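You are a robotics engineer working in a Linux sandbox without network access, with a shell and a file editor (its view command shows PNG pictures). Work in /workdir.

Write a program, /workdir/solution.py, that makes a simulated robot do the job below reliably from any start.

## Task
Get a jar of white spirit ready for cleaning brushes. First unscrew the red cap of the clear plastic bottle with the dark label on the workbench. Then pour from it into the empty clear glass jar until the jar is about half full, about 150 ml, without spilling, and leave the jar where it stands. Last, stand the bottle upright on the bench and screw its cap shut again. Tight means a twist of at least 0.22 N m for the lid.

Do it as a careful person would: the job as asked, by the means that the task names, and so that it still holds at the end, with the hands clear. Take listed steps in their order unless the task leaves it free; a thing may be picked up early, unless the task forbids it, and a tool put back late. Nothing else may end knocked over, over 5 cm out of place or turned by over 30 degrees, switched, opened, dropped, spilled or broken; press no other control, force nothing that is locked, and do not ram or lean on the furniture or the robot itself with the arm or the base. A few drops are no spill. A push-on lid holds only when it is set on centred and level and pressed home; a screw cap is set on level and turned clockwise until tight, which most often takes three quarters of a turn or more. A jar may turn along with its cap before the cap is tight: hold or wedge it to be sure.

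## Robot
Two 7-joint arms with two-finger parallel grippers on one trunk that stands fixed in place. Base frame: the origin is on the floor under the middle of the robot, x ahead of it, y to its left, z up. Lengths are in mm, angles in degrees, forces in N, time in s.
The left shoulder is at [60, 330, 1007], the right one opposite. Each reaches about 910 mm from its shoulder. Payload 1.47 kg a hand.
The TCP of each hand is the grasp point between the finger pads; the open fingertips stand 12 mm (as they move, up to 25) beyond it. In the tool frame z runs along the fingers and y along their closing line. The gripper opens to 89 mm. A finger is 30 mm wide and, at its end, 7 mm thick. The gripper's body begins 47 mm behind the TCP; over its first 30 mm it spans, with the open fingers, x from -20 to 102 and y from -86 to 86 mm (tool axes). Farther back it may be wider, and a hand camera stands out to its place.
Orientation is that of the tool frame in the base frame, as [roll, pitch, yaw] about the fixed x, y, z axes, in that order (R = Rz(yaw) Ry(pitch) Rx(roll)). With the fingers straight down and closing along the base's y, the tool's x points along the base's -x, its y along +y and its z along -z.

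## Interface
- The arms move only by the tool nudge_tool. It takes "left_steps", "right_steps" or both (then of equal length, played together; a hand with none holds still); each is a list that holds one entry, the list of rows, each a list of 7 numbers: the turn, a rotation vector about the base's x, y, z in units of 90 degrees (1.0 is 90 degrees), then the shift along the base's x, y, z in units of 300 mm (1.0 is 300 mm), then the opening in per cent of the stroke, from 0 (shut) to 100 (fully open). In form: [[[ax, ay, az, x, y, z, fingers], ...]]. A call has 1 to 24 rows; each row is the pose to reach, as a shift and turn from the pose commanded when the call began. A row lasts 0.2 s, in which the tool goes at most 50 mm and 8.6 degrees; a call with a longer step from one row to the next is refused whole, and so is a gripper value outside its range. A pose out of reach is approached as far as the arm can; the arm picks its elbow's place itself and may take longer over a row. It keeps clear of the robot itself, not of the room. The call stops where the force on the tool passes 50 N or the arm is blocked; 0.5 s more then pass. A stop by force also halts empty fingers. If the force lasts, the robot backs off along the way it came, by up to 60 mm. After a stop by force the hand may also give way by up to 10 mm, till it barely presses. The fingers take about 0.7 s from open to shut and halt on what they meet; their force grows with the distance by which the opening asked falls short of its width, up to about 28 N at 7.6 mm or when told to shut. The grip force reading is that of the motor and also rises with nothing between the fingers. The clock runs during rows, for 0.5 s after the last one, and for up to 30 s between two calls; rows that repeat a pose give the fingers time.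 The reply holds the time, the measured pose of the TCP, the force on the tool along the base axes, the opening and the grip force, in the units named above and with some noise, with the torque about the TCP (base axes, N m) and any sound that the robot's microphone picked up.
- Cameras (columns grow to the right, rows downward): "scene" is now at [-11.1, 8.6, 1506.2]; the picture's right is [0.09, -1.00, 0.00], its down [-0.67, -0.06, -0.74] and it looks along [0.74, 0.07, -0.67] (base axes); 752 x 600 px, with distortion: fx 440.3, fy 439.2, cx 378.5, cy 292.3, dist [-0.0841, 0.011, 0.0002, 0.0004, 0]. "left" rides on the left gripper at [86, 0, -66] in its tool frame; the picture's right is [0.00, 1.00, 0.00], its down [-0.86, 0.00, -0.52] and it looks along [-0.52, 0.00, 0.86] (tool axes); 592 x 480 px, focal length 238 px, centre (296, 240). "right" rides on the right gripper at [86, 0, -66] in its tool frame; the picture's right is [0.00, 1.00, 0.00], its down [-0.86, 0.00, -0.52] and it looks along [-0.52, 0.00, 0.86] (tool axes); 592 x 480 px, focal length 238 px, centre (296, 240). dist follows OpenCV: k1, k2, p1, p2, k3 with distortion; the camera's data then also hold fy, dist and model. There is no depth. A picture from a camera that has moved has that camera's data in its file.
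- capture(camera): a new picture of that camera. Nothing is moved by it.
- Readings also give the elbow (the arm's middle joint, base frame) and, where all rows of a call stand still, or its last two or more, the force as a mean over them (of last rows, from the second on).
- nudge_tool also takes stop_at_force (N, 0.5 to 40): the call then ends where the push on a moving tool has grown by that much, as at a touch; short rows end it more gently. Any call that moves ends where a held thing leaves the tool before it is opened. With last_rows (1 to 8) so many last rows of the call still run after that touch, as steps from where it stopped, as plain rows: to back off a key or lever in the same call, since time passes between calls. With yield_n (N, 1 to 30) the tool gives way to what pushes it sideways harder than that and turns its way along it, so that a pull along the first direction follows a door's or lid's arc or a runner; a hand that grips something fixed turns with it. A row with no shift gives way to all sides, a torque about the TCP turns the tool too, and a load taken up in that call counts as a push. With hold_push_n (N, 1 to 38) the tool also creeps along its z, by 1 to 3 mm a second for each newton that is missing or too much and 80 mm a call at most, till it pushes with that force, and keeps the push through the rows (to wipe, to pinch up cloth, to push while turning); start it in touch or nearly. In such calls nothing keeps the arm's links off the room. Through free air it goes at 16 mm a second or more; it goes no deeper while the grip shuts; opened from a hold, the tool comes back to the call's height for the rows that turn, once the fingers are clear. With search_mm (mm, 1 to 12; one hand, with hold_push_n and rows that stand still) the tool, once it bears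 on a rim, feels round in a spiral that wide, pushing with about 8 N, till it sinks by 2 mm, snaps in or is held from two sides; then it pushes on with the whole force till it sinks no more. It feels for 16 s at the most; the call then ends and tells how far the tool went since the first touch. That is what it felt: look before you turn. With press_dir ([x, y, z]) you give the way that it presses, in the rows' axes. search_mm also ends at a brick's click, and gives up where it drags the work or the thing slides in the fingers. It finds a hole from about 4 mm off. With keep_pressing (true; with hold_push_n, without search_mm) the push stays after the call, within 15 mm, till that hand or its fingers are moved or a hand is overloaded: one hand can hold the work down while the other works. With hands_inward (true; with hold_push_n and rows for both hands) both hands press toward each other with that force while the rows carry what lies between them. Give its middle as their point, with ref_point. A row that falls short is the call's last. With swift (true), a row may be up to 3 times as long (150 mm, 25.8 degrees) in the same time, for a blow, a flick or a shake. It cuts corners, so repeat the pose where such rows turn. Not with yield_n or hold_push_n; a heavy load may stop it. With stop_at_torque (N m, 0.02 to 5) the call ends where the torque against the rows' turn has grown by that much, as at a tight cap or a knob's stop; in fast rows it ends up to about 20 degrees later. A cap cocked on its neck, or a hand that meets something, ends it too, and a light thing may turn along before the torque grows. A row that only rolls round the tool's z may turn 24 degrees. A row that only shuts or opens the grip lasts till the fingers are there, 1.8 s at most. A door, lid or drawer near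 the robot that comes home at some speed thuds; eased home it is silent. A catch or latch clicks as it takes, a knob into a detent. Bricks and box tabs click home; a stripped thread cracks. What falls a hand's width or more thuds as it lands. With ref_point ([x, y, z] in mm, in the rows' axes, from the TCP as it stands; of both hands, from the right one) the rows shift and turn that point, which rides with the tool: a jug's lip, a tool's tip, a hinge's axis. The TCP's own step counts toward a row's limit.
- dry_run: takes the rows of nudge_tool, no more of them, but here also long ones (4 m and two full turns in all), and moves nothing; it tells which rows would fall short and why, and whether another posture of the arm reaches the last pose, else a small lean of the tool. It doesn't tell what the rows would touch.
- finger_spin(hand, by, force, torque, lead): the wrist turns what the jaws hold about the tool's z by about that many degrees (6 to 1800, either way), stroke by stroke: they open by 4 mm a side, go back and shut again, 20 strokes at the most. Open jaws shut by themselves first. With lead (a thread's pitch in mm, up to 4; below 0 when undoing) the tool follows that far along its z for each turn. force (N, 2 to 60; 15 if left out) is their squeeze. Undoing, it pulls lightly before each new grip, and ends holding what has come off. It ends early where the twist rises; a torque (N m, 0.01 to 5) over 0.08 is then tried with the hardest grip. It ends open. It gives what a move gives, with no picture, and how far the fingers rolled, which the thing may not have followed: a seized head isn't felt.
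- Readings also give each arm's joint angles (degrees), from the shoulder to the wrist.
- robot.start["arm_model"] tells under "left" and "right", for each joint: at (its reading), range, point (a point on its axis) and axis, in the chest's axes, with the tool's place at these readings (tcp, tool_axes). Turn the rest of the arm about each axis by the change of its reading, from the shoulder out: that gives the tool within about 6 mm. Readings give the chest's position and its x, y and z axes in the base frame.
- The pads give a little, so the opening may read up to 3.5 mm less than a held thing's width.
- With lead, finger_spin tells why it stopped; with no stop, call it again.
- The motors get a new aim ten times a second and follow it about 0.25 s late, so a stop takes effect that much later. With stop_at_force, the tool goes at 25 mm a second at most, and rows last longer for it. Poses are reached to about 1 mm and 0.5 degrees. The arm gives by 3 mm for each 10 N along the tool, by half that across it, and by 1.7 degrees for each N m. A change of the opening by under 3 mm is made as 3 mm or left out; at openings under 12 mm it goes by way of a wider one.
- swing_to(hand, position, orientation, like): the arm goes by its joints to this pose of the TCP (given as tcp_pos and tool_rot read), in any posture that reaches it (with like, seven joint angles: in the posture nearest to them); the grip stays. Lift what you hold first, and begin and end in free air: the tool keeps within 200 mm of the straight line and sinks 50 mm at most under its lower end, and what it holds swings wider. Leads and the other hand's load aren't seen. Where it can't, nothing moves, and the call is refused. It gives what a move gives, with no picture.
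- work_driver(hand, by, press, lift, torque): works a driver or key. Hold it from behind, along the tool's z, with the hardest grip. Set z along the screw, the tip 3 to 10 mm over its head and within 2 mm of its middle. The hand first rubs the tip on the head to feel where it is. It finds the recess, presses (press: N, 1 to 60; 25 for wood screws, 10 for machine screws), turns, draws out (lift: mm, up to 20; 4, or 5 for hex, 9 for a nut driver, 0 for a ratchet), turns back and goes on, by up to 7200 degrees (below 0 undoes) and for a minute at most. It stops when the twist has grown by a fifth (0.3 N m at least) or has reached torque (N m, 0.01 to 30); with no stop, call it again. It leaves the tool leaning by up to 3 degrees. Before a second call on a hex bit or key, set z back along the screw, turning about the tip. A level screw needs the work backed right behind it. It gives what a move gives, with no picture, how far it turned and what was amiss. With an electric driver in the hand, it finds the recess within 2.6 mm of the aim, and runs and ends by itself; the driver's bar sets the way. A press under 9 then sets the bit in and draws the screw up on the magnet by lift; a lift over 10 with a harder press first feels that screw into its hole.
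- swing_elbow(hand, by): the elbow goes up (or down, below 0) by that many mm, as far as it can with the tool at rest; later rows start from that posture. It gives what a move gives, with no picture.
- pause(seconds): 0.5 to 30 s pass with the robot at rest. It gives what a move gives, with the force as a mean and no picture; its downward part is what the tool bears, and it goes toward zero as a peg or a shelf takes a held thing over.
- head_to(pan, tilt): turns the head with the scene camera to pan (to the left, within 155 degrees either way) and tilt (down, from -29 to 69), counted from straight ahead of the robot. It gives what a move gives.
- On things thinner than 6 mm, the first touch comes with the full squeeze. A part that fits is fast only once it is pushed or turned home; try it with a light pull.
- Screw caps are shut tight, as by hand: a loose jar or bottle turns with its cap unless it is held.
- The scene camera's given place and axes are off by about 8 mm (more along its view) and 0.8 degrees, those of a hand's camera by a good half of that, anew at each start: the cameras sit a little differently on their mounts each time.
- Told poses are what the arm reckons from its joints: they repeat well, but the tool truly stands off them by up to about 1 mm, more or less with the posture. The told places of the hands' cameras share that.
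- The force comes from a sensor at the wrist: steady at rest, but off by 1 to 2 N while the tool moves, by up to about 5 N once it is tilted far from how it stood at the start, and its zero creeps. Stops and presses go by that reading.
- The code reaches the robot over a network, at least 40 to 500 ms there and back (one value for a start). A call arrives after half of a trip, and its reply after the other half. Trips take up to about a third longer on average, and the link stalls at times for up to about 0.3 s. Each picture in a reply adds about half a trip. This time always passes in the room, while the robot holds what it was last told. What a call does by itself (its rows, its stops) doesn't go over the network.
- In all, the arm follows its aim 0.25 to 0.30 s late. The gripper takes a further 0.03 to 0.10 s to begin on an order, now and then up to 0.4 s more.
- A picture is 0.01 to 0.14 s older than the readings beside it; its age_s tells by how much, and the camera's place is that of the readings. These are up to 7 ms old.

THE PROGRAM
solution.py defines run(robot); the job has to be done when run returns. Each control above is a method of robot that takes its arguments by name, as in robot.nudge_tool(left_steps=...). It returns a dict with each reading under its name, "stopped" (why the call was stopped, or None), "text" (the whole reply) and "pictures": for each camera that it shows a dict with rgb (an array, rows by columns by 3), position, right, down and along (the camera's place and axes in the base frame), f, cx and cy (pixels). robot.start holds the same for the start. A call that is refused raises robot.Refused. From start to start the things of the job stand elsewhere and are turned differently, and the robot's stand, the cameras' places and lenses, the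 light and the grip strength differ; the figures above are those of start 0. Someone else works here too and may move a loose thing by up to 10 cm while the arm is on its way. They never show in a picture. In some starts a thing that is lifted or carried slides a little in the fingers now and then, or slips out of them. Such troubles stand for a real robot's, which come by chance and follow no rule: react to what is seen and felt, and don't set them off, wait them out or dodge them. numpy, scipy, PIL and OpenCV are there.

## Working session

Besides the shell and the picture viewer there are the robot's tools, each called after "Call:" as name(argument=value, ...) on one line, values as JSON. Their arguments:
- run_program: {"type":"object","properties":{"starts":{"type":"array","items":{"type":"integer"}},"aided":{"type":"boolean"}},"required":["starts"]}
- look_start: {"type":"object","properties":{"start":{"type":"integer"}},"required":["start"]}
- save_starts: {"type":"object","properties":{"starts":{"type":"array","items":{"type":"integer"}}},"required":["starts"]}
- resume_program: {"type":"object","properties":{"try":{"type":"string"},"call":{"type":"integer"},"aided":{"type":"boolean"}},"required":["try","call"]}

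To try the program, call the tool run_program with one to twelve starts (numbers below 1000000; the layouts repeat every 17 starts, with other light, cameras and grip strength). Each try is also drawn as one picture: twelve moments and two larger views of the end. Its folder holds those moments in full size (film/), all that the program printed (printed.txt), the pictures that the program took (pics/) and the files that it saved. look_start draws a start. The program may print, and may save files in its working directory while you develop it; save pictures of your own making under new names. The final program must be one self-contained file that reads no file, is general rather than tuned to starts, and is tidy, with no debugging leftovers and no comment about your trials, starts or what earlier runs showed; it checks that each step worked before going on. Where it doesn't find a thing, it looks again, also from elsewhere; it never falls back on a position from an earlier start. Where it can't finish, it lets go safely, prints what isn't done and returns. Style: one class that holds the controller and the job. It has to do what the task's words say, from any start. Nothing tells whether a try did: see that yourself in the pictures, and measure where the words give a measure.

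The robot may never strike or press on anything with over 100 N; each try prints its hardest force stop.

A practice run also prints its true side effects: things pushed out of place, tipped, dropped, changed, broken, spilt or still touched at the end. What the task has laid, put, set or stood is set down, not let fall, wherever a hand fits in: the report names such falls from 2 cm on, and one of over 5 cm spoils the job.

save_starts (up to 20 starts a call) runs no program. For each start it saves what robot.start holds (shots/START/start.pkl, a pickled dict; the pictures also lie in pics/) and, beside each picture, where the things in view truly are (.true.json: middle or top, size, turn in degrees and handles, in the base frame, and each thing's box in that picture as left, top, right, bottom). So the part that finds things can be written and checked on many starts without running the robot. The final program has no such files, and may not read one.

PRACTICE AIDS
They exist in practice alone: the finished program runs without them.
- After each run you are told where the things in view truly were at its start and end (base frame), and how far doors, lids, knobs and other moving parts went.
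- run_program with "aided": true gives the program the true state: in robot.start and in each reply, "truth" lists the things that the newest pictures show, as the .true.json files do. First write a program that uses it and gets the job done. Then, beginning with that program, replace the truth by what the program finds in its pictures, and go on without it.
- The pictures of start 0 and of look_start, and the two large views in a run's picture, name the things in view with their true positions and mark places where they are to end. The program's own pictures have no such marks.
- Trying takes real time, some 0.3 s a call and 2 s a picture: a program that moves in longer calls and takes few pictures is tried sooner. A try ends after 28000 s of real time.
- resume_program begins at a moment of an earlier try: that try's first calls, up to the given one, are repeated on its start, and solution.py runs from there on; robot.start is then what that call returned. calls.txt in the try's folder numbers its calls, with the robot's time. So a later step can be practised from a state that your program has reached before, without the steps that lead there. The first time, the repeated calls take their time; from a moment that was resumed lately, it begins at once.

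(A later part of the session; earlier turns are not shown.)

```bash
cd /workdir && cat dev/p_head.py dev/p_move.py
```

```text
"""Uncap the white spirit, pour about 150 ml of it into the glass jar, and cap it again.

The left hand holds the bottle by its body and pours. The right hand works the cap and keeps it
just over the bottle's place while the cameras watch the jar fill. Lengths are in mm, angles in degrees.
"""
import warnings

import cv2
import numpy as np
from scipy.ndimage import map_coordinates
from scipy.optimize import least_squares
from scipy.spatial.transform import Rotation

HANDS = ("left", "right")
UP = np.array([0.0, 0.0, 1.0])
ROW_SECONDS, ROWS_PER_CALL = 0.2, 24

# The things' shapes. A row of an outline is a height over the bottle's foot, the radius there, and
# how far round it shows from the side that faces a gripping hand.
BOTTLE_RADIUS, BOTTLE_HEIGHT, LIP_RADIUS, RING_HEIGHT = 38.0, 243.0, 12.0, 221.0
BOTTLE_INSIDE = np.array([(2, 30), (9, 37.5), (145, 37.5), (160, 35.5), (170, 32), (210, 14.5), (243, 11.5)])
CAP_WIDTH = 35.0
CAPPED_OUTLINE = [(219.0, 17.2, 180), (243.0, 17.1, 180), (245.2, 16.0, 180), (246.0, 14.5, 180)]
CAP_OUTLINE = [(224.5, 17.2, 180)] + CAPPED_OUTLINE[1:]
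LOOSE_OUTLINE = [(0.5, 17.0, 180), (21.0, 17.0, 180)]  # the cap by itself, either way up
RING_OUTLINE = [(219.5, 16.5, 100), (223.0, 16.5, 100)]  # the red seal ring that stays on the neck
JAR_RADIUS, JAR_HEIGHT, JAR_INNER_RADIUS, JAR_FLOOR = 37.0, 108.0, 34.5, 5.0
RIM_HEIGHT, RIM_RADIUS = 102.0, 31.5  # the dark line that the jar's neck shows in a picture
BOTTLE_NEWTONS, NEWTONS_PER_ML = 0.40, 0.00765

# Straight pieces of an open finger's silhouette in the tool frame, and samples on each.
FINGER_EDGES = [((15.0, 53.2, -18.0), (15.0, 53.2, -6.0), 8), ((15.0, 52.2, 2.0), (15.0, 52.2, 10.0), 6),
                ((15.0, 50.7, 11.9), (15.0, 47.3, 11.9), 4), ((11.0, 44.3, 11.0), (-10.0, 44.3, 11.0), 10),
                ((-13.8, 44.3, 8.0), (-13.8, 44.3, -20.0), 12)]

# Where the hands wait (position, azimuth, pitch), and postures there that are far from all joint limits.
READY = {"left": ((680, 400, 1190), 0, 0), "right": ((520, -280, 1190), 20, 50)}
POSTURES = {"left": (54, 45, -96, 120, -33, -64, 70), "right": (-105, 52, 135, 122, -47, 61, 20)}
# Further places to look from: the right hand's (position, azimuth, pitch) and the head's (pan, tilt).
LOOKOUTS = [(((520, -60, 1230), 35, 50), (10, 42)), (((520, -450, 1230), 5, 45), (-15, 42)),
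            (((640, -200, 1200), 25, 55), (0, 52))]

BODY_GRIP, CAP_GRIP = 130.0, 245.0  # heights of the two grips over the bottle's foot
LOOSE_GRIP = 26.0  # height of the grip on the cap alone, over the cap's lower face
CAP_OPENING = 60.0  # per cent: clear of the cap, and of the other hand's camera beside it
TARGET_ML, TOLERANCE_ML, ML_PER_DEGREE = 152.0, 15.0, 33.0
TIGHT_TORQUE, THREAD_LEAD = 0.35, 3.0
# The lip's way to the jar: tilt, height over the rim, and distance short of the jar's middle.
LIP_PATH = np.array([(0, 280, 135), (20, 222, 90), (40, 150, 50), (60, 70, 17), (75, 26, 10), (90, 17, 10)])


def heading(azimuth):
    angle = np.radians(azimuth)
    return np.stack([np.cos(angle), np.sin(angle), np.zeros_like(angle)], -1)


def bearing(vector):
    return np.degrees(np.arctan2(vector[..., 1], vector[..., 0]))


def span(vector):
    """The level length of a vector."""
    return np.hypot(vector[..., 0], vector[..., 1])


def turn(axis, angle):
    return Rotation.from_rotvec(angle * axis, degrees=True).as_matrix()


def turn_between(tool, goal):
    return Rotation.from_matrix(goal @ tool.T).as_rotvec(degrees=True)


def facing(azimuth, pitch):
    """Tool axes with the fingers along an azimuth, pitched down, and the camera on top."""
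    left = heading(azimuth + 90)
    return turn(left, pitch) @ np.column_stack([UP, -left, heading(azimuth)])


def circle(count):
    return heading(np.arange(count) * 360 / count)


def passing_distance(first, last, point):
    """How near the level lines from first to last come to a point."""
    line = (last - first)[..., :2]
    share = ((point - first)[..., :2] * line).sum(-1) / ((line ** 2).sum(-1) + 1e-9)
    return span(first + np.clip(share, 0, 1)[..., None] * (last - first) - point)


class WhiteSpiritJob:
    """The controller of the two arms and their cameras, and the job that they do."""

    def __init__(self, robot):
        self.robot, self.state = robot, dict(robot.start)
        self.aims = {hand: self.pose(hand) for hand in HANDS}
        self.openings = dict.fromkeys(HANDS, 100.0)
        self.shoulders = {hand: np.add(self.state["chest position"], self.state["arm_model"][hand]["point"][0])
                          for hand in HANDS}
        self.mounts = {}  # corrections of the hand cameras' places
        self.bench = self.bottle = self.jar = None  # the bench's height, and the feet of the two things
        self.spots = self.room = None  # points on the bench, and how much bare bench lies round each
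        self.azimuth = self.empty_force = None  # of the left hand's grip on the bottle
        self.fresh_mouth = np.array([BOTTLE_HEIGHT - BODY_GRIP, 0, 0])  # the bottle's mouth in the left tool's frame
        self.mouth = self.fresh_mouth  # the same after the bottle has slid in the fingers
        self.pour_way = None  # azimuth and slant of the pour
        self.cap_way, self.cap_in_hand = None, np.zeros(3)  # the cap's place to the neck and the hand as it came off
        self.carried = dict.fromkeys(HANDS)  # the height of each hand's grip on what it has lifted
        self.contents = self.amount = 0.0  # millilitres in the bottle at first, and in the jar

    # ------------------------------------------------------------------ moving

    def call(self, name, **arguments):
        reply = getattr(self.robot, name)(**arguments)
        self.state.update(reply)
        return reply

    def pose(self, hand):
        tool = Rotation.from_euler("xyz", self.state[f"{hand}_tool_rot"], degrees=True).as_matrix()
        return np.array(self.state[f"{hand}_tcp_pos"]), tool

    def shifted(self, hand, shift):
        return self.aims[hand][0] + shift, self.aims[hand][1]

    def rows(self, hand, poses):
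        position, tool = self.aims[hand]
        rows = [np.r_[turn_between(tool, t) / 90, (p - position) / 300, self.openings[hand]] for p, t in poses]
        return {f"{hand}_steps": [np.array(rows).tolist()]}

    def reaches(self, hand, *stops):
        return "fall short" not in self.call("dry_run", **self.rows(hand, stops))["text"]

    def move(self, hand, *stops, speed=220.0, turning=38.0, wait=0.0, **options):
        """Go in straight lines through the stops, after a wait. Tells whether a touch ended the move."""
        position, tool = self.aims[hand]
        poses = [self.aims[hand]] * round(wait / ROW_SECONDS)
        for goal, goal_tool in stops:
            shift, twist = goal - position, turn_between(tool, goal_tool)
            count = 1 + int(max(np.linalg.norm(shift) / speed, np.linalg.norm(twist) / turning) / ROW_SECONDS)
            poses += [(position + share * shift, turn(twist, share) @ tool) for share in np.arange(1, count + 1) / count]
            position, tool = goal, goal_tool
        for first in range(0, len(poses), ROWS_PER_CALL):
            part = poses[first:first + ROWS_PER_CALL]
            stopped = self.call("nudge_tool", **self.rows(hand, part), **options)["stopped"]
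            reached = self.pose(hand)
            short = (np.linalg.norm(reached[0] - part[-1][0]) > 8
                     or np.linalg.norm(turn_between(reached[1], part[-1][1])) > 4)
            self.aims[hand] = reached if stopped or short or "hold_push_n" in options else part[-1]
            if "(right hand): the held thing left" in (stopped or "") and self.carried["right"] == LOOSE_GRIP:
                print("The cap has slipped out of the fingers.")
                self.carried["right"] = None
                return self.move(hand, *stops, speed=speed, turning=turning, **options)
            if stopped and options:
                return True
            if stopped or short and not options:
                raise RuntimeError(f"the {hand} hand's move ended early: {stopped or 'out of reach'}")
        return False

    def travel(self, hand, goal, height):
        """Go to a pose by way of a height over the bench that is clear of everything."""
        position, tool = self.aims[hand]
        rise, fall = (max(self.bench + height - p[2], 0) * UP for p in (position, goal[0]))
        self.move(hand, (position + rise, tool), (goal[0] + fall, goal[1]), goal)

    def swing(self, hand, position, azimuth, pitch):
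        angles = Rotation.from_matrix(facing(azimuth, pitch)).as_euler("xyz", degrees=True)
        self.call("swing_to", hand=hand, position=list(position), orientation=angles.tolist(),
                  like=list(POSTURES[hand]))
        self.aims[hand] = self.pose(hand)

    def roll_wrist(self, hand, angle):
        """Roll the tool in place until the arm's last joint reads that angle."""
        position, tool = self.aims[hand]
        way = angle - self.state[f"{hand}_joint angles"][6]
        self.move(hand, *((position, turn(tool[:, 2], share * way) @ tool) for share in (0.5, 1)), turning=80)

    def grip(self, hand, opening):
        self.openings[hand] = opening
        self.move(hand, wait=0.4)

    def holds(self, hand, width):
        return self.openings[hand] == 0 and abs(self.state[f"{hand}_grip_width"] - width) < 0.2 * width

    def take_hold(self, hand, width, thing):
        self.grip(hand, 0.0)
        if not self.holds(hand, width):
            raise RuntimeError(f"the fingers missed the {thing}")

    def load(self):
        """The downward force on the left hand at rest."""
        return -self.call("pause", seconds=0.5)["left_mean force"][2]

    def set_down(self, hand):
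        """Lower what the hand carries until the bench bears it."""
        gap = self.aims[hand][0][2] - self.bench - self.carried[hand]
        if not self.move(hand, self.shifted(hand, -(gap + 25) * UP), speed=14, stop_at_force=5):
            raise RuntimeError("the bench was not felt under the hand's load")
        self.carried[hand] = None
```

```bash
cd /workdir && cat dev/p_see.py
```

```text
    # ------------------------------------------------------------------ cameras

    def view_of(self, camera, picture):
        """A picture with its camera's place and axes, corrected for the way it sits on its mount."""
        axes = np.array([picture["right"], picture["down"], picture["along"]], float)
        shift, twist = self.mounts.get(camera, (np.zeros(3), np.eye(3)))
        return dict(picture, camera=camera, position=picture["position"] + shift @ axes, axes=twist @ axes)

    def look(self, camera):
        return self.view_of(camera, self.call("capture", camera=camera)["pictures"][camera])

    @staticmethod
    def project(view, points):
        local = (points - view["position"]) @ view["axes"].T
        flat = local[..., :2] / np.maximum(local[..., 2:], 1.0)
        if view.get("dist") is not None:
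            square = np.minimum((flat ** 2).sum(-1, keepdims=True), 3.0)
            flat = flat * (1 + view["dist"][0] * square + view["dist"][1] * square ** 2)
        return flat * [view["f"], view.get("fy", view["f"])] + [view["cx"] - 0.5, view["cy"] - 0.5]

    def sample(self, view, image, points):
        """The image's values at a two-dimensional array of points; zero outside the picture."""
        pixels = self.project(view, points).astype(np.float32)
        return cv2.remap(image, pixels[..., 0], pixels[..., 1], cv2.INTER_LINEAR)

    def calibrate(self, hand, picture):
        """Find how a hand's camera sits on its mount from the outline of the open fingers."""
        told = self.view_of(None, picture)
        tcp, tool = self.pose(hand)
        points, ahead = [], []
        for side in (1, -1):
            for first, last, count in FINGER_EDGES:
                piece = np.linspace(first, last, count) * [1, side, 1]
                points.append(piece)
                ahead.append(piece + 0.01 * side * (piece[-1] - piece[0]))
        points, ahead = (tcp + np.vstack(p) @ tool.T for p in (points, ahead))
        along = self.project(told, ahead) - self.project(told, points)
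        outward = along[:, ::-1] * [-1, 1] / np.linalg.norm(along, axis=1, keepdims=True)
        red = cv2.GaussianBlur(picture["rgb"][..., 0].astype(np.float32), (0, 0), 0.7)

        def value(pixels):
            return map_coordinates(red, [pixels[..., 1], pixels[..., 0]], order=1, mode="nearest")

        def outline(mount):
            twist = Rotation.from_rotvec(mount[3:], degrees=True).as_matrix()
            return self.project(dict(told, axes=twist @ told["axes"]), points - mount[:3] @ told["axes"])

        steps = np.arange(-18, 18.1, 1.5)
        shifts = np.stack(np.meshgrid(steps, steps, steps), -1).reshape(-1, 3)
        pixels = self.project(told, points - (shifts @ told["axes"])[:, None])
        outer, inner = value(pixels + 2.5 * outward), value(pixels - 2.5 * outward)
        mount = np.r_[shifts[((outer - inner) / (outer + inner + 20)).mean(1).argmax()], 0, 0, 0]
        offsets = np.arange(-4, 4.01, 0.25)
        for _ in range(2):
            pixels = outline(mount)
            profile = value(pixels[:, None] + offsets[:, None] * outward[:, None])
            slope = np.maximum(np.gradient(profile, axis=1), 0) ** 2 + 1e-6
            edge = pixels + (slope @ offsets / slope.sum(1))[:, None] * outward
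            clear = profile[:, -1] > 1.5 * profile[:, 0] + 25
            fit = least_squares(lambda m: np.r_[((outline(m) - edge) * outward).sum(1)[clear], 2 * m[3:]],
                                mount, loss="soft_l1", f_scale=0.5)
            mount = fit.x
        if clear.mean() > 0.7 and np.median(np.abs(fit.fun)) < 0.6:
            self.mounts[hand] = mount[:3], Rotation.from_rotvec(mount[3:], degrees=True).as_matrix()

    # ------------------------------------------------------------------ finding the bottle

    @staticmethod
    def redness(view):
        """How strongly red each pixel is, whatever white glare lies on it; zero away from pure reds."""
        red, green, blue = cv2.split(cv2.GaussianBlur(view["rgb"].astype(np.float32), (0, 0), 0.6))
        strength = red - green - 0.5 * np.abs(green - blue)
        pure = (strength > 0.17 * red + 10) & (green - blue < 0.42 * (red - green))
        return np.maximum(strength, 0) * cv2.dilate(pure.astype(np.uint8), np.ones((5, 5), np.uint8))

    @staticmethod
    def woodiness(view):
        red, green, blue = cv2.split(cv2.medianBlur(view["rgb"], 3).astype(np.float32))
        wood = (red > 70) & (green > 0.6 * red) & (green < 1.05 * red) & (blue < 0.55 * red)
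        return wood.astype(np.float32)

    @staticmethod
    def extents(pixels):
        """How far a set of pixels reaches in each of 16 directions."""
        return (pixels @ circle(16)[:, :2].T).max(0)

    def red_patches(self, view, thinnest=0.0):
        """The extents of all red patches, each with its edge where the red has faded by half.

        Slivers under so many pixels high, such as show through the bottle's neck, are left out.
        """
        red, around = self.redness(view), np.ones((5, 5), np.uint8)
        mask = (red > np.maximum(0.5 * cv2.dilate(red, around), 10)).astype(np.uint8)
        if thinnest:
            mask = cv2.morphologyEx(mask, cv2.MORPH_OPEN, np.ones((int(thinnest) | 1, 3), np.uint8))
        count, labels = cv2.connectedComponents(cv2.dilate(mask, around))
        pixels, labels = np.argwhere(mask)[:, ::-1], labels[mask > 0]
        return [self.extents(pixels[labels == label]) + 0.9 for label in range(1, count) if (labels == label).sum() >= 40]

    def fit_outline(self, sightings, outline, guess, slack, axes=None):
        """Place a round red thing so that it fits the patches in (view, extents) sightings.

        The guess of its foot may be off by slack along each of the axes, the first of which is the
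        thing's own; without them it stands upright. Gives the foot and the misfit.
        """
        axes = facing(0, 0) if axes is None else axes
        shape = np.vstack([height * UP + radius * heading(np.linspace(-half, half, 33) - 90)
                           for height, radius, half in outline]) @ np.roll(axes, -1, axis=1).T
        compass = circle(16)[:, :2]

        def misfits(x):
            parts = []
            for (view, patch), (bloat, *aim) in zip(sightings, x[3:].reshape(-1, 3)):
                loose = (5.0 if view["camera"] == "scene" else 1.5) * (len(sightings) > 1)
                pixels = np.clip(self.project(view, guess + axes @ x[:3] + shape), -0.9, view["rgb"].shape[1::-1])
                parts.append(self.extents(pixels) + 0.5 * bloat + loose * compass @ aim - patch)
            return np.concatenate(parts)

        x = np.zeros(3 + 3 * len(sightings))
        for loss in ("linear", "soft_l1"):
            x = least_squares(lambda x: np.r_[misfits(x), x[:3] / slack, x[3:]], x, loss=loss, f_scale=0.7).x
        size = np.mean([patch[0] + patch[8] for _, patch in sightings])
        return guess + axes @ x[:3], np.sqrt(np.mean(misfits(x) ** 2)) / (0.5 + 0.015 * size)

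    def spot_red(self, view, outline, guess, slack, axes=None):
        """The foot of a round red thing within twice the slack of a guess, and its sighting; or two Nones."""
        best, least, limits = (None, None), np.inf, [0.0]
        if axes is not None:
            distance = np.linalg.norm(guess + outline[0][0] * axes[:, 0] - view["position"])
            limits = np.array([0.6, 0.85, 1.1]) * min((outline[-1][0] - outline[0][0]) * view["f"] / distance, 13)
        for patch in (patch for thinnest in limits for patch in self.red_patches(view, thinnest)):
            foot, misfit = self.fit_outline([(view, patch)], outline, guess, np.array(slack), axes)
            stray = np.linalg.norm(foot - guess) / max(slack)
            if misfit < 1.5 and stray < 2 and misfit + 0.4 * stray < least:
                best, least = (foot, (view, patch)), misfit + 0.4 * stray
        return best

    def shows_label(self, view, foot):
        """Whether something other than bare bench stands where the bottle's label would be."""
        nearer = np.array([0, 17, 34])[:, None, None] * heading(bearing(view["position"] - foot))
        points = foot + nearer + np.linspace(50, 120, 15)[:, None] * UP
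        return self.sample(view, self.woodiness(view), points).mean(1).min() < 0.4

    def search_bottle(self, views):
        """The foot of a capped bottle that at least two of the views agree on, or None."""
        found = []
        for view in views:
            for patch in self.red_patches(view):
                ray = np.r_[((patch[0] - patch[8]) / 2 - view["cx"]) / view["f"],
                            ((patch[4] - patch[12]) / 2 - view["cy"]) / view["f"], 1] @ view["axes"]
                cap = view["position"] + ray * view["f"] * CAP_WIDTH / (patch[:8] + patch[8:]).min()
                foot, misfit = self.fit_outline([(view, patch)], CAPPED_OUTLINE, cap - 232 * UP, 300)
                if misfit < 1.5 and span(foot) < 1200:
                    found.append((view, patch, foot, misfit))
        best, best_score = None, 1.0
        for _, _, foot, _ in found:
            near = {id(v): (v, p) for v, p, f, _ in sorted(found, key=lambda s: -s[3])
                    if np.linalg.norm(f - foot) < 0.2 * np.linalg.norm(f - v["position"])}
            foot, misfit = self.fit_outline(list(near.values()), CAPPED_OUTLINE, foot, 300)
            labels = sum(self.shows_label(view, foot) for view, _ in near.values())
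            if misfit < 1.5 and labels - misfit / 2 > best_score:
                best, best_score = foot, labels - misfit / 2
        return best

    # ------------------------------------------------------------------ finding the jar and the bench

    def level_grid(self, middle, half_x, half_y, step, height):
        x, y = np.meshgrid(np.arange(-half_x, half_x + 0.1, step), np.arange(-half_y, half_y + 0.1, step))
        return np.stack([x + middle[0], y + middle[1], np.full_like(x, self.bench + height)], -1)

    def rim_scores(self, view, grid):
        """How clearly a thin dark ring of the rim's size shows on bare bench round each grid point."""
        step = grid[0, 1, 0] - grid[0, 0, 0]
        grey = view["rgb"][..., :2].mean(-1, dtype=np.float32)
        light = cv2.GaussianBlur(np.log(self.sample(view, grey, grid) + 10), (0, 0), 1.5 / step)
        wood = self.sample(view, self.woodiness(view), grid)

        def at(image, offset):
            shift = np.array([[1, 0, -offset[0] / step], [0, 1, -offset[1] / step]])
            return cv2.warpAffine(image, shift, image.shape[::-1])

        lines = []
        for way in circle(24):
            inner, outer = (RIM_RADIUS - 7) * way, (RIM_RADIUS + 7) * way
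            dip = np.minimum(at(light, inner), at(light, outer)) - at(light, RIM_RADIUS * way)
            lines.append(np.tanh(np.maximum(dip, 0) / 0.15) * at(wood, inner) * at(wood, outer))
        return np.mean(lines, axis=0)

    def spot_jar(self, view, near, reach):
        """The jar's foot within reach of a point and how clearly it shows, from one view."""
        grid = self.level_grid(near, reach + 42, reach + 42, 1.0, RIM_HEIGHT)
        scores = cv2.GaussianBlur(self.rim_scores(view, grid), (0, 0), 1.0)[42:-42, 42:-42]
        return grid[42:-42, 42:-42].reshape(-1, 3)[scores.argmax()] - RIM_HEIGHT * UP, scores.max()

    def track_jar(self, view, slack):
        """Where this view shows the jar, or None. Follows the jar if it has moved by more than slack."""
        for reach, least in ((130, 0.33), (14, 0.18)):
            foot, score = self.spot_jar(view, self.jar, reach)
            if score > least:
                if span(foot - self.jar) > slack:
                    self.jar = foot
                return foot
        return None

    def aim_scene_camera(self, view, reach):
        """Turn the head's camera on its mount so that it sees the jar where a hand's camera does."""
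        foot, score = self.spot_jar(view, self.jar, reach)
        if score > 0.3:
            seen, true = (view["axes"] @ (p + RIM_HEIGHT * UP - view["position"]) for p in (foot, self.jar))
            twist = Rotation.align_vectors([seen], [true])[0].as_matrix()
            self.mounts["scene"] = np.zeros(3), twist @ self.mounts.get("scene", (0, np.eye(3)))[1]
        return score > 0.3

    def search_jar(self, views):
        """The jar's foot anywhere within the arms' reach, or None."""
        grid = self.level_grid((720, 0), 380, 760, 2.0, RIM_HEIGHT)
        votes = np.zeros(grid.shape[:2], np.float32)
        for view in views:
            width = 45 if view["camera"] == "scene" else 11
            votes += cv2.dilate(np.maximum(self.rim_scores(view, grid) - 0.1, 0), np.ones((width, width), np.uint8))
        near = grid.reshape(-1, 3)[cv2.blur(votes, (9, 9)).argmax()]
        foot, score = max((self.spot_jar(view, near, 25) for view in views if view["camera"] != "scene"),
                          key=lambda spot: spot[1])
        return foot if score > 0.33 else None

    def shows_wall(self, view, foot):
        """Whether the white arms leave this view of the jar's near wall free, with some room to spare."""
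        arc = (JAR_RADIUS + 10) * heading(bearing(view["position"] - foot) + np.arange(-60, 61, 10))
        white = (view["rgb"][..., 2] > 0.7 * view["rgb"][..., 0]).astype(np.float32)
        return self.sample(view, white, foot + arc + np.arange(0, 70, 8)[:, None, None] * UP).mean() < 0.03

    def seen_amount(self, view, foot, expected):
        """The millilitres in the jar, from the dark near edge of the liquid's surface, or None.

        The farther an edge lies from the expected amount, the clearer it has to be.
        """
        light = np.log(cv2.GaussianBlur(view["rgb"][..., 0].astype(np.float32), (0, 0), 0.6) + 10)
        levels = np.arange(JAR_FLOOR + 3, 82, 0.5)
        amounts = (levels - JAR_FLOOR) * np.pi * JAR_INNER_RADIUS ** 2 / 1000
        arc = JAR_INNER_RADIUS * heading(bearing(view["position"] - foot) + np.arange(-40, 41, 5))
        below, above = (self.sample(view, light, foot + arc + (levels[:, None, None] + gap) * UP) for gap in (-2, 2))
        contrast = np.clip(below - above, -0.1, 0.12).mean(1)
        scores = contrast - 0.0005 * np.maximum(np.abs(amounts - expected) - 15, 0)
        best = scores.argmax()
        if scores[best] < 0.04:
            return None
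        edge = np.maximum(contrast - 0.6 * contrast[best], 0) * (np.abs(levels - levels[best]) < 4)
        return np.average(amounts, weights=edge)

    def map_bench(self, views):
        """Work out how far each point lies from the bench's edge and from other things on it."""
        grid = self.level_grid((700, -50), 350, 550, 5.0, 0)
        wood = np.max([cv2.blur(self.sample(view, self.woodiness(view), grid), (5, 5)) for view in views], axis=0)
        bare = (wood > 0.5) | (span(grid - self.bottle) < 45) | (span(grid - self.jar) < 45)
        room = 5.0 * cv2.distanceTransform(np.pad(bare, 1).astype(np.uint8), cv2.DIST_L2, 5)[1:-1, 1:-1]
        self.spots, self.room = grid[::2, ::2].reshape(-1, 3), room[::2, ::2].ravel()
```

```bash
cd /workdir && sed -n 1,320p dev/p_job.py
```

```text
    # ------------------------------------------------------------------ getting hold of the bottle

    def lookouts(self):
        """Views by the right hand's and the head's cameras: from where they are, then from further places."""
        yield [self.look("right"), self.look("scene")]
        for pose, (pan, tilt) in LOOKOUTS:
            self.swing("right", *pose)
            self.call("head_to", pan=pan, tilt=tilt)
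            yield [self.look("right"), self.look("scene")]

    def survey(self, views):
        """Find the bottle, the jar and the bare bench, looking from more places while one is missing."""
        for more in self.lookouts():
            views = views + more
            bottle = self.search_bottle(views)
            if bottle is not None:
                self.bottle, self.bench = bottle, bottle[2]
                self.jar = self.search_jar(views)
                if self.jar is not None:
                    if "scene" not in self.mounts:
                        self.aim_scene_camera(next(view for view in views if view["camera"] == "scene"), 70)
                    return self.map_bench(views)
        raise RuntimeError("the bottle and the jar were not both found")

    def look_around(self):
        """Set the cameras right, bring the arms into their working postures and survey the bench."""
        pictures = self.state["pictures"]
        for hand in HANDS:
            self.calibrate(hand, pictures[hand])
        views = [self.view_of(camera, picture) for camera, picture in pictures.items()]
        for hand in HANDS:
            position, tool = self.aims[hand]
            self.move(hand, (np.array([position[0], READY[hand][0][1], 1230]), tool))
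        for hand in HANDS:
            self.swing(hand, *READY[hand])
            if hand not in self.mounts:
                self.calibrate(hand, self.call("capture", camera=hand)["pictures"][hand])
        self.survey(views)

    def check_bottle(self, hand, height_slack=0.3):
        """Look for the capped bottle near where it stood. Gives the sighting and how far it has moved."""
        view = self.look(hand)
        self.track_jar(view, 25)
        foot, sighting = self.spot_red(view, CAPPED_OUTLINE, self.bottle, (height_slack, 100, 100))
        if foot is None:
            raise RuntimeError("the bottle is not where it was")
        moved, self.bottle, self.bench = span(foot - self.bottle), foot, foot[2]
        return sighting, moved

    def workroom(self, feet):
        """For places of the bottle: the margin by which both hands can work there, and the left's azimuth."""
        left, right = (span(feet - self.shoulders[hand]) for hand in HANDS)
        beside_jar = self.jar + 250 * heading(bearing(self.jar - self.shoulders["left"]) + 100)
        pouring_room = passing_distance(self.jar, beside_jar, feet) - 170
        reach = np.min([left - 690, 838 - left, right - 400, 622 - right, pouring_room], axis=0)
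        swerves = np.array([0, -6, 6, -12, 12])
        azimuths = bearing(feet - self.shoulders["left"])[:, None] + swerves
        lane = passing_distance(feet[:, None], feet[:, None] - 420 * heading(azimuths), self.jar) - 150
        best = (np.minimum(lane, 25) - 0.1 * np.abs(swerves)).argmax(1)
        each = np.arange(len(feet))
        return np.minimum(reach, lane[each, best]), azimuths[each, best]

    def choose_station(self):
        """The nearest bare place where both hands can work on the bottle."""
        margins = np.minimum(self.workroom(self.spots)[0], self.room - 50)
        if margins.max() < 0:
            raise RuntimeError("there is no free place on the bench that both hands reach")
        best = (span(self.spots - self.bottle) - 100 * np.minimum(margins, 22)).argmin()
        return np.r_[self.spots[best, :2], self.bench]

    def way_round_jar(self, hand, reach, station):
        """A point by which the bottle can be carried low over bare bench to the station."""
        corners = self.spots[(self.room > 50) & (span(self.spots - self.shoulders[hand]) < reach)]
        gaps = np.minimum(*(passing_distance(end, corners, self.jar) for end in (self.bottle, station)))
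        lengths = span(corners - self.bottle) + span(corners - station) + 0.05 * span(corners - station)
        wanted = min(BOTTLE_RADIUS + JAR_RADIUS + 45, span(self.bottle - self.jar) - 1)
        return np.r_[corners[(lengths + 100 * np.maximum(wanted - gaps, 0)).argmin(), :2], self.bench]

    def fetch_bottle(self):
        """Carry the bottle by its cap, just over the bench, to where both hands can work on it."""
        hand = "right" if span(self.bottle - self.shoulders["right"]) < 885 else "left"
        reach = max(span(self.bottle - self.shoulders[hand]) + 15, 700 if hand == "right" else 850)
        pitch = np.interp(reach, (700, 850, 900), (55, 35, 20))

        def at(foot, back=0.0, lift=0.0):
            tool = facing(bearing(foot - self.shoulders[hand]), pitch)
            return foot + (CAP_GRIP + lift) * UP - back * tool[:, 2], tool

        self.openings[hand] = 100.0
        self.travel(hand, at(self.bottle, back=130), 290)
        if self.check_bottle(hand, 8)[1] > 25:
            return
        self.move(hand, at(self.bottle, back=55))
        if self.check_bottle(hand, 3)[1] > 12:
            return self.move(hand, self.shifted(hand, 70 * UP))
        self.move(hand, at(self.bottle), speed=100)
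        self.take_hold(hand, CAP_WIDTH, "cap")
        self.track_jar(self.look("scene"), 25)
        station = self.choose_station()
        corner = self.way_round_jar(hand, reach, station)
        self.carried[hand] = CAP_GRIP
        self.move(hand, at(self.bottle, lift=18), speed=60)
        self.move(hand, at(corner, lift=18), at(station, lift=18), speed=130, turning=20)
        self.set_down(hand)
        self.bottle = station
        self.grip(hand, 100.0)
        self.move(hand, at(station, back=50, lift=50))
        if hand == "left":
            self.swing(hand, *READY[hand])

    def over_bottle(self, height, pitch=90):
        """The right hand's pose straight above its grip on the cap."""
        return self.bottle + (CAP_GRIP + height) * UP, facing(bearing(self.bottle - self.shoulders["right"]), pitch)

    def at_body(self, back=0.0, lift=0.0):
        """The left hand's level pose that has the bottle's foot at its place, however it sits in the fingers."""
        tool, foot = facing(self.azimuth, 0), self.mouth * (1 - BOTTLE_HEIGHT / np.linalg.norm(self.mouth))
        return self.bottle + lift * UP - back * tool[:, 2] - tool @ foot, tool

    def sight_jar(self):
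        """Take a close look at the jar with the right camera, and aim the head's camera by it if it keeps still."""
        for _ in range(3):
            before, _ = self.spot_jar(self.look("scene"), self.jar, 35)
            line = self.jar - self.shoulders["right"]
            position = self.jar + 300 * UP - max(220, span(line) - 735) * heading(bearing(line))
            self.travel("right", (position, facing(bearing(line), 45)), 300)
            seen = self.track_jar(self.look("right"), 0) is not None
            self.travel("right", self.over_bottle(70), 300)
            if not seen:
                raise RuntimeError("the jar is not where it was")
            view = self.look("scene")
            if span(self.spot_jar(view, self.jar, 35)[0] - before) < 4 and self.aim_scene_camera(view, 35):
                return

    def choose_grip(self, view):
        """Raise the left hand's grip as far as its camera needs to see the ring on the bottle's neck."""
        position, tool = self.pose("left")
        height, _, depth = (view["position"] - position) @ tool
        in_sight = height - np.tan(np.radians(11)) * (depth + RING_OUTLINE[0][1])
        self.mouth = self.fresh_mouth = np.array([BOTTLE_HEIGHT - max(BODY_GRIP, RING_HEIGHT - in_sight), 0, 0])

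    def grip_body(self):
        """Take the capped bottle's body with the left hand, unless it turns out to stand elsewhere."""
        self.travel("right", self.over_bottle(70), 310)
        if self.check_bottle("right", 3)[1] > 30:
            return
        self.sight_jar()
        from_above, moved = self.check_bottle("right", 3)
        margins, azimuths = self.workroom(self.bottle[None])
        if moved > 30 or margins[0] < 0:
            return
        self.azimuth = azimuths[0]
        self.move("left", self.at_body(back=150, lift=130), self.at_body(back=110))
        from_beside, moved = self.check_bottle("left", 5)
        if moved < 15:
            self.bottle = self.fit_outline([from_above, from_beside], CAPPED_OUTLINE, self.bottle, 50)[0]
            self.bench = self.jar[2] = self.bottle[2]
            self.choose_grip(from_beside[0])
            self.move("left", self.at_body(back=55), speed=150)
            if self.check_bottle("right")[1] < 8:
                self.move("left", self.at_body(), speed=90)
                self.empty_force = self.load()
                return self.take_hold("left", 2 * BOTTLE_RADIUS, "bottle")
        self.withdraw("left")

    def take_bottle(self):
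        """Get the bottle into the left hand at a place where the right hand reaches its cap from above."""
        for _ in range(8):
            try:
                if self.workroom(self.bottle[None])[0][0] < 0:
                    self.fetch_bottle()
                else:
                    self.grip_body()
            except RuntimeError as trouble:
                print(f"Looking again, as {trouble}.")
                for hand in HANDS[::-1]:
                    self.withdraw(hand)
                self.survey([])
            if self.holds("left", 2 * BOTTLE_RADIUS):
                return
        raise RuntimeError("the bottle could not be taken")

    def wait_aside(self, hand):
        self.travel(hand, (np.array(READY[hand][0], float), facing(*READY[hand][1:])), 310)

    def withdraw(self, hand):
        """Set down what the hand carries, let go, back out and return to the waiting pose."""
        if self.carried[hand] and self.state[f"{hand}_grip_width"] > 20:
            if self.carried[hand] == BODY_GRIP and self.tilt > 5:
                raise RuntimeError("the bottle would fall over if it were let go")
            if self.carried[hand] == LOOSE_GRIP:
                self.travel(hand, self.at_loose_cap(self.spare_spot() + 15 * UP), 300)
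            self.set_down(hand)
        self.carried[hand] = None
        self.grip(hand, max(self.openings[hand], 100.0 if hand == "left" else CAP_OPENING))
        position, tool = self.aims[hand]
        if position[2] < self.bench + 275:
            self.move(hand, (position - 70 * tool[:, 2], tool), speed=150)
        if hand == "right":
            self.roll_wrist(hand, POSTURES[hand][6])
        self.openings[hand] = 100.0
        self.wait_aside(hand)

    # ------------------------------------------------------------------ the cap

    def cap_offset(self, view):
        """Where the held cap sits in the right tool's frame."""
        position, tool = self.pose("right")
        axes = tool[:, ::-1] * [-1, 1, 1]
        foot, _ = self.spot_red(view, CAP_OUTLINE, position - CAP_GRIP * axes[:, 0], (8, 1, 8), axes)
        return None if foot is None else (foot + CAP_GRIP * axes[:, 0] - position) @ tool

    def grip_cap(self):
        """Come down on the closed cap and shut the right hand's fingers on it."""
        self.openings["right"] = CAP_OPENING
        position, tool = self.over_bottle(35)
        self.move("right", (position, tool))
        foot, _ = self.spot_red(self.look("right"), CAPPED_OUTLINE, self.bottle, (0.3, 15, 15))
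        if foot is None:
            raise RuntimeError("the cap is not seen on the bottle")
        self.move("right", *((foot + (CAP_GRIP + lift) * UP, tool) for lift in (25, 0)), speed=80)
        self.take_hold("right", CAP_WIDTH, "cap")

    def spin_cap(self, by, **options):
        reply = self.call("finger_spin", hand="right", by=by, lead=float(np.sign(by) * THREAD_LEAD), **options)
        self.aims["right"] = self.pose("right")
        self.openings["right"] = CAP_OPENING if self.state["right_finger_force"] < 5 else 0.0
        return reply

    def cap_height(self):
        """Look at the neck past the open fingers. Gives how far the cap stands over its closed place, or None."""
        self.openings["right"] = CAP_OPENING
        position, tool = self.over_bottle(55)
        self.move("right", self.shifted("right", max(position[2] - self.aims["right"][0][2], 0) * UP), speed=100)
        self.roll_wrist("right", POSTURES["right"][6])
        self.move("right", (position, tool))
        foot, _ = self.spot_red(self.look("right"), CAPPED_OUTLINE, self.bottle, (15, 3, 3))
        return None if foot is None or foot[2] < self.bottle[2] - 6 else foot[2] - self.bottle[2]

    def unscrew(self, loose=False):
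        """Turn the cap off its thread, unless it is loose, and lift it. Gives the hand's place as it came free."""
        for _ in range(3):
            if loose or "come off" in (self.spin_cap(-720, force=40)["stopped"] or ""):
                seated, tool = self.aims["right"]
                self.carried["right"] = LOOSE_GRIP
                if not self.move("right", (seated + 12 * UP, tool), speed=25, stop_at_force=8):
                    self.move("right", (seated + 45 * UP, tool), speed=100)
                    return seated
                self.carried["right"], loose = None, False
                self.move("right", (seated, tool), speed=25)
        raise RuntimeError("the cap does not come off")

    def round_cap(self):
        """Bring the open fingers down round the cap that rests on the neck."""
        self.move("right", (self.bottle + self.cap_way[0] - 3 * UP, self.aims["right"][1]), speed=60)

    def retake_cap(self):
        self.round_cap()
        self.take_hold("right", CAP_WIDTH, "cap")
        self.unscrew(loose=True)

    def uncap(self):
        """Unscrew the cap and lift it, noting the way back onto the neck."""
        self.grip_cap()
        seated = self.unscrew()
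        self.find_neck()
        self.cap_way = seated - self.bottle, self.aims["right"][1], self.state["right_joint angles"][6]
        offset = self.cap_offset(self.look("right"))
        self.cap_in_hand = np.zeros(3) if offset is None else offset
        for _ in range(4):
            if self.holds("right", CAP_WIDTH) or self.cap_height() is None:
                return
            self.retake_cap()
        raise RuntimeError("the cap keeps slipping back onto the neck")

    def lower_cap(self, seated, tool):
        """Set the held cap on the neck and let go, feeling for the way in if it lands on the lip. Tells if it sits."""
        self.move("right", (seated + 30 * UP, tool), (seated + 15 * UP, tool), speed=80)
        self.move("right", (seated - 6 * UP, tool), speed=10, stop_at_force=3)
        for search in (4, 8):
            if self.holds("right", CAP_WIDTH) and self.aims["right"][0][2] > seated[2] + 3:
                self.move("right", wait=0.6, hold_push_n=8, search_mm=search, press_dir=[0, 0, -1])
        if not self.holds("right", CAP_WIDTH):
            raise RuntimeError("the cap has slipped")
        if self.aims["right"][0][2] > seated[2] + 3:
            self.move("right", self.shifted("right", 10 * UP), (seated + 30 * UP, tool), speed=60)
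            return False
        self.carried["right"] = None
        self.grip("right", CAP_OPENING)
        return True

    def seat_cap(self):
        """Put the cap back on the neck the way it came off."""
        offset, tool, wrist = self.cap_way
        self.roll_wrist("right", wrist)
        in_hand = self.cap_offset(self.look("right"))
        slid = 0 if in_hand is None else tool @ (in_hand - self.cap_in_hand)
        if not self.lower_cap(self.bottle + offset - slid, tool):
            raise RuntimeError("the cap does not go onto the neck")

    def screw_cap(self):
        """Turn the seated cap tight. If it doesn't go all the way down its thread, take it off again."""
        self.round_cap()
        rolled = 0.0
        for _ in range(2):
            reply = self.spin_cap(720, force=30, torque=TIGHT_TORQUE)
            rolled += reply["fingers rolled"]
            if reply["stopped"]:
                break
        height = self.cap_height()
        if "torque asked for" in (reply["stopped"] or "") and rolled > 180 and height is not None and height < 6:
            return
        self.retake_cap()
        raise RuntimeError("the cap has not screwed home")

    def close_bottle(self):
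        """Stand the bottle, get the cap onto its neck from wherever it is, and screw it tight."""
        if self.holds("right", CAP_WIDTH):
            self.stand_bottle()
            self.seat_cap()
```

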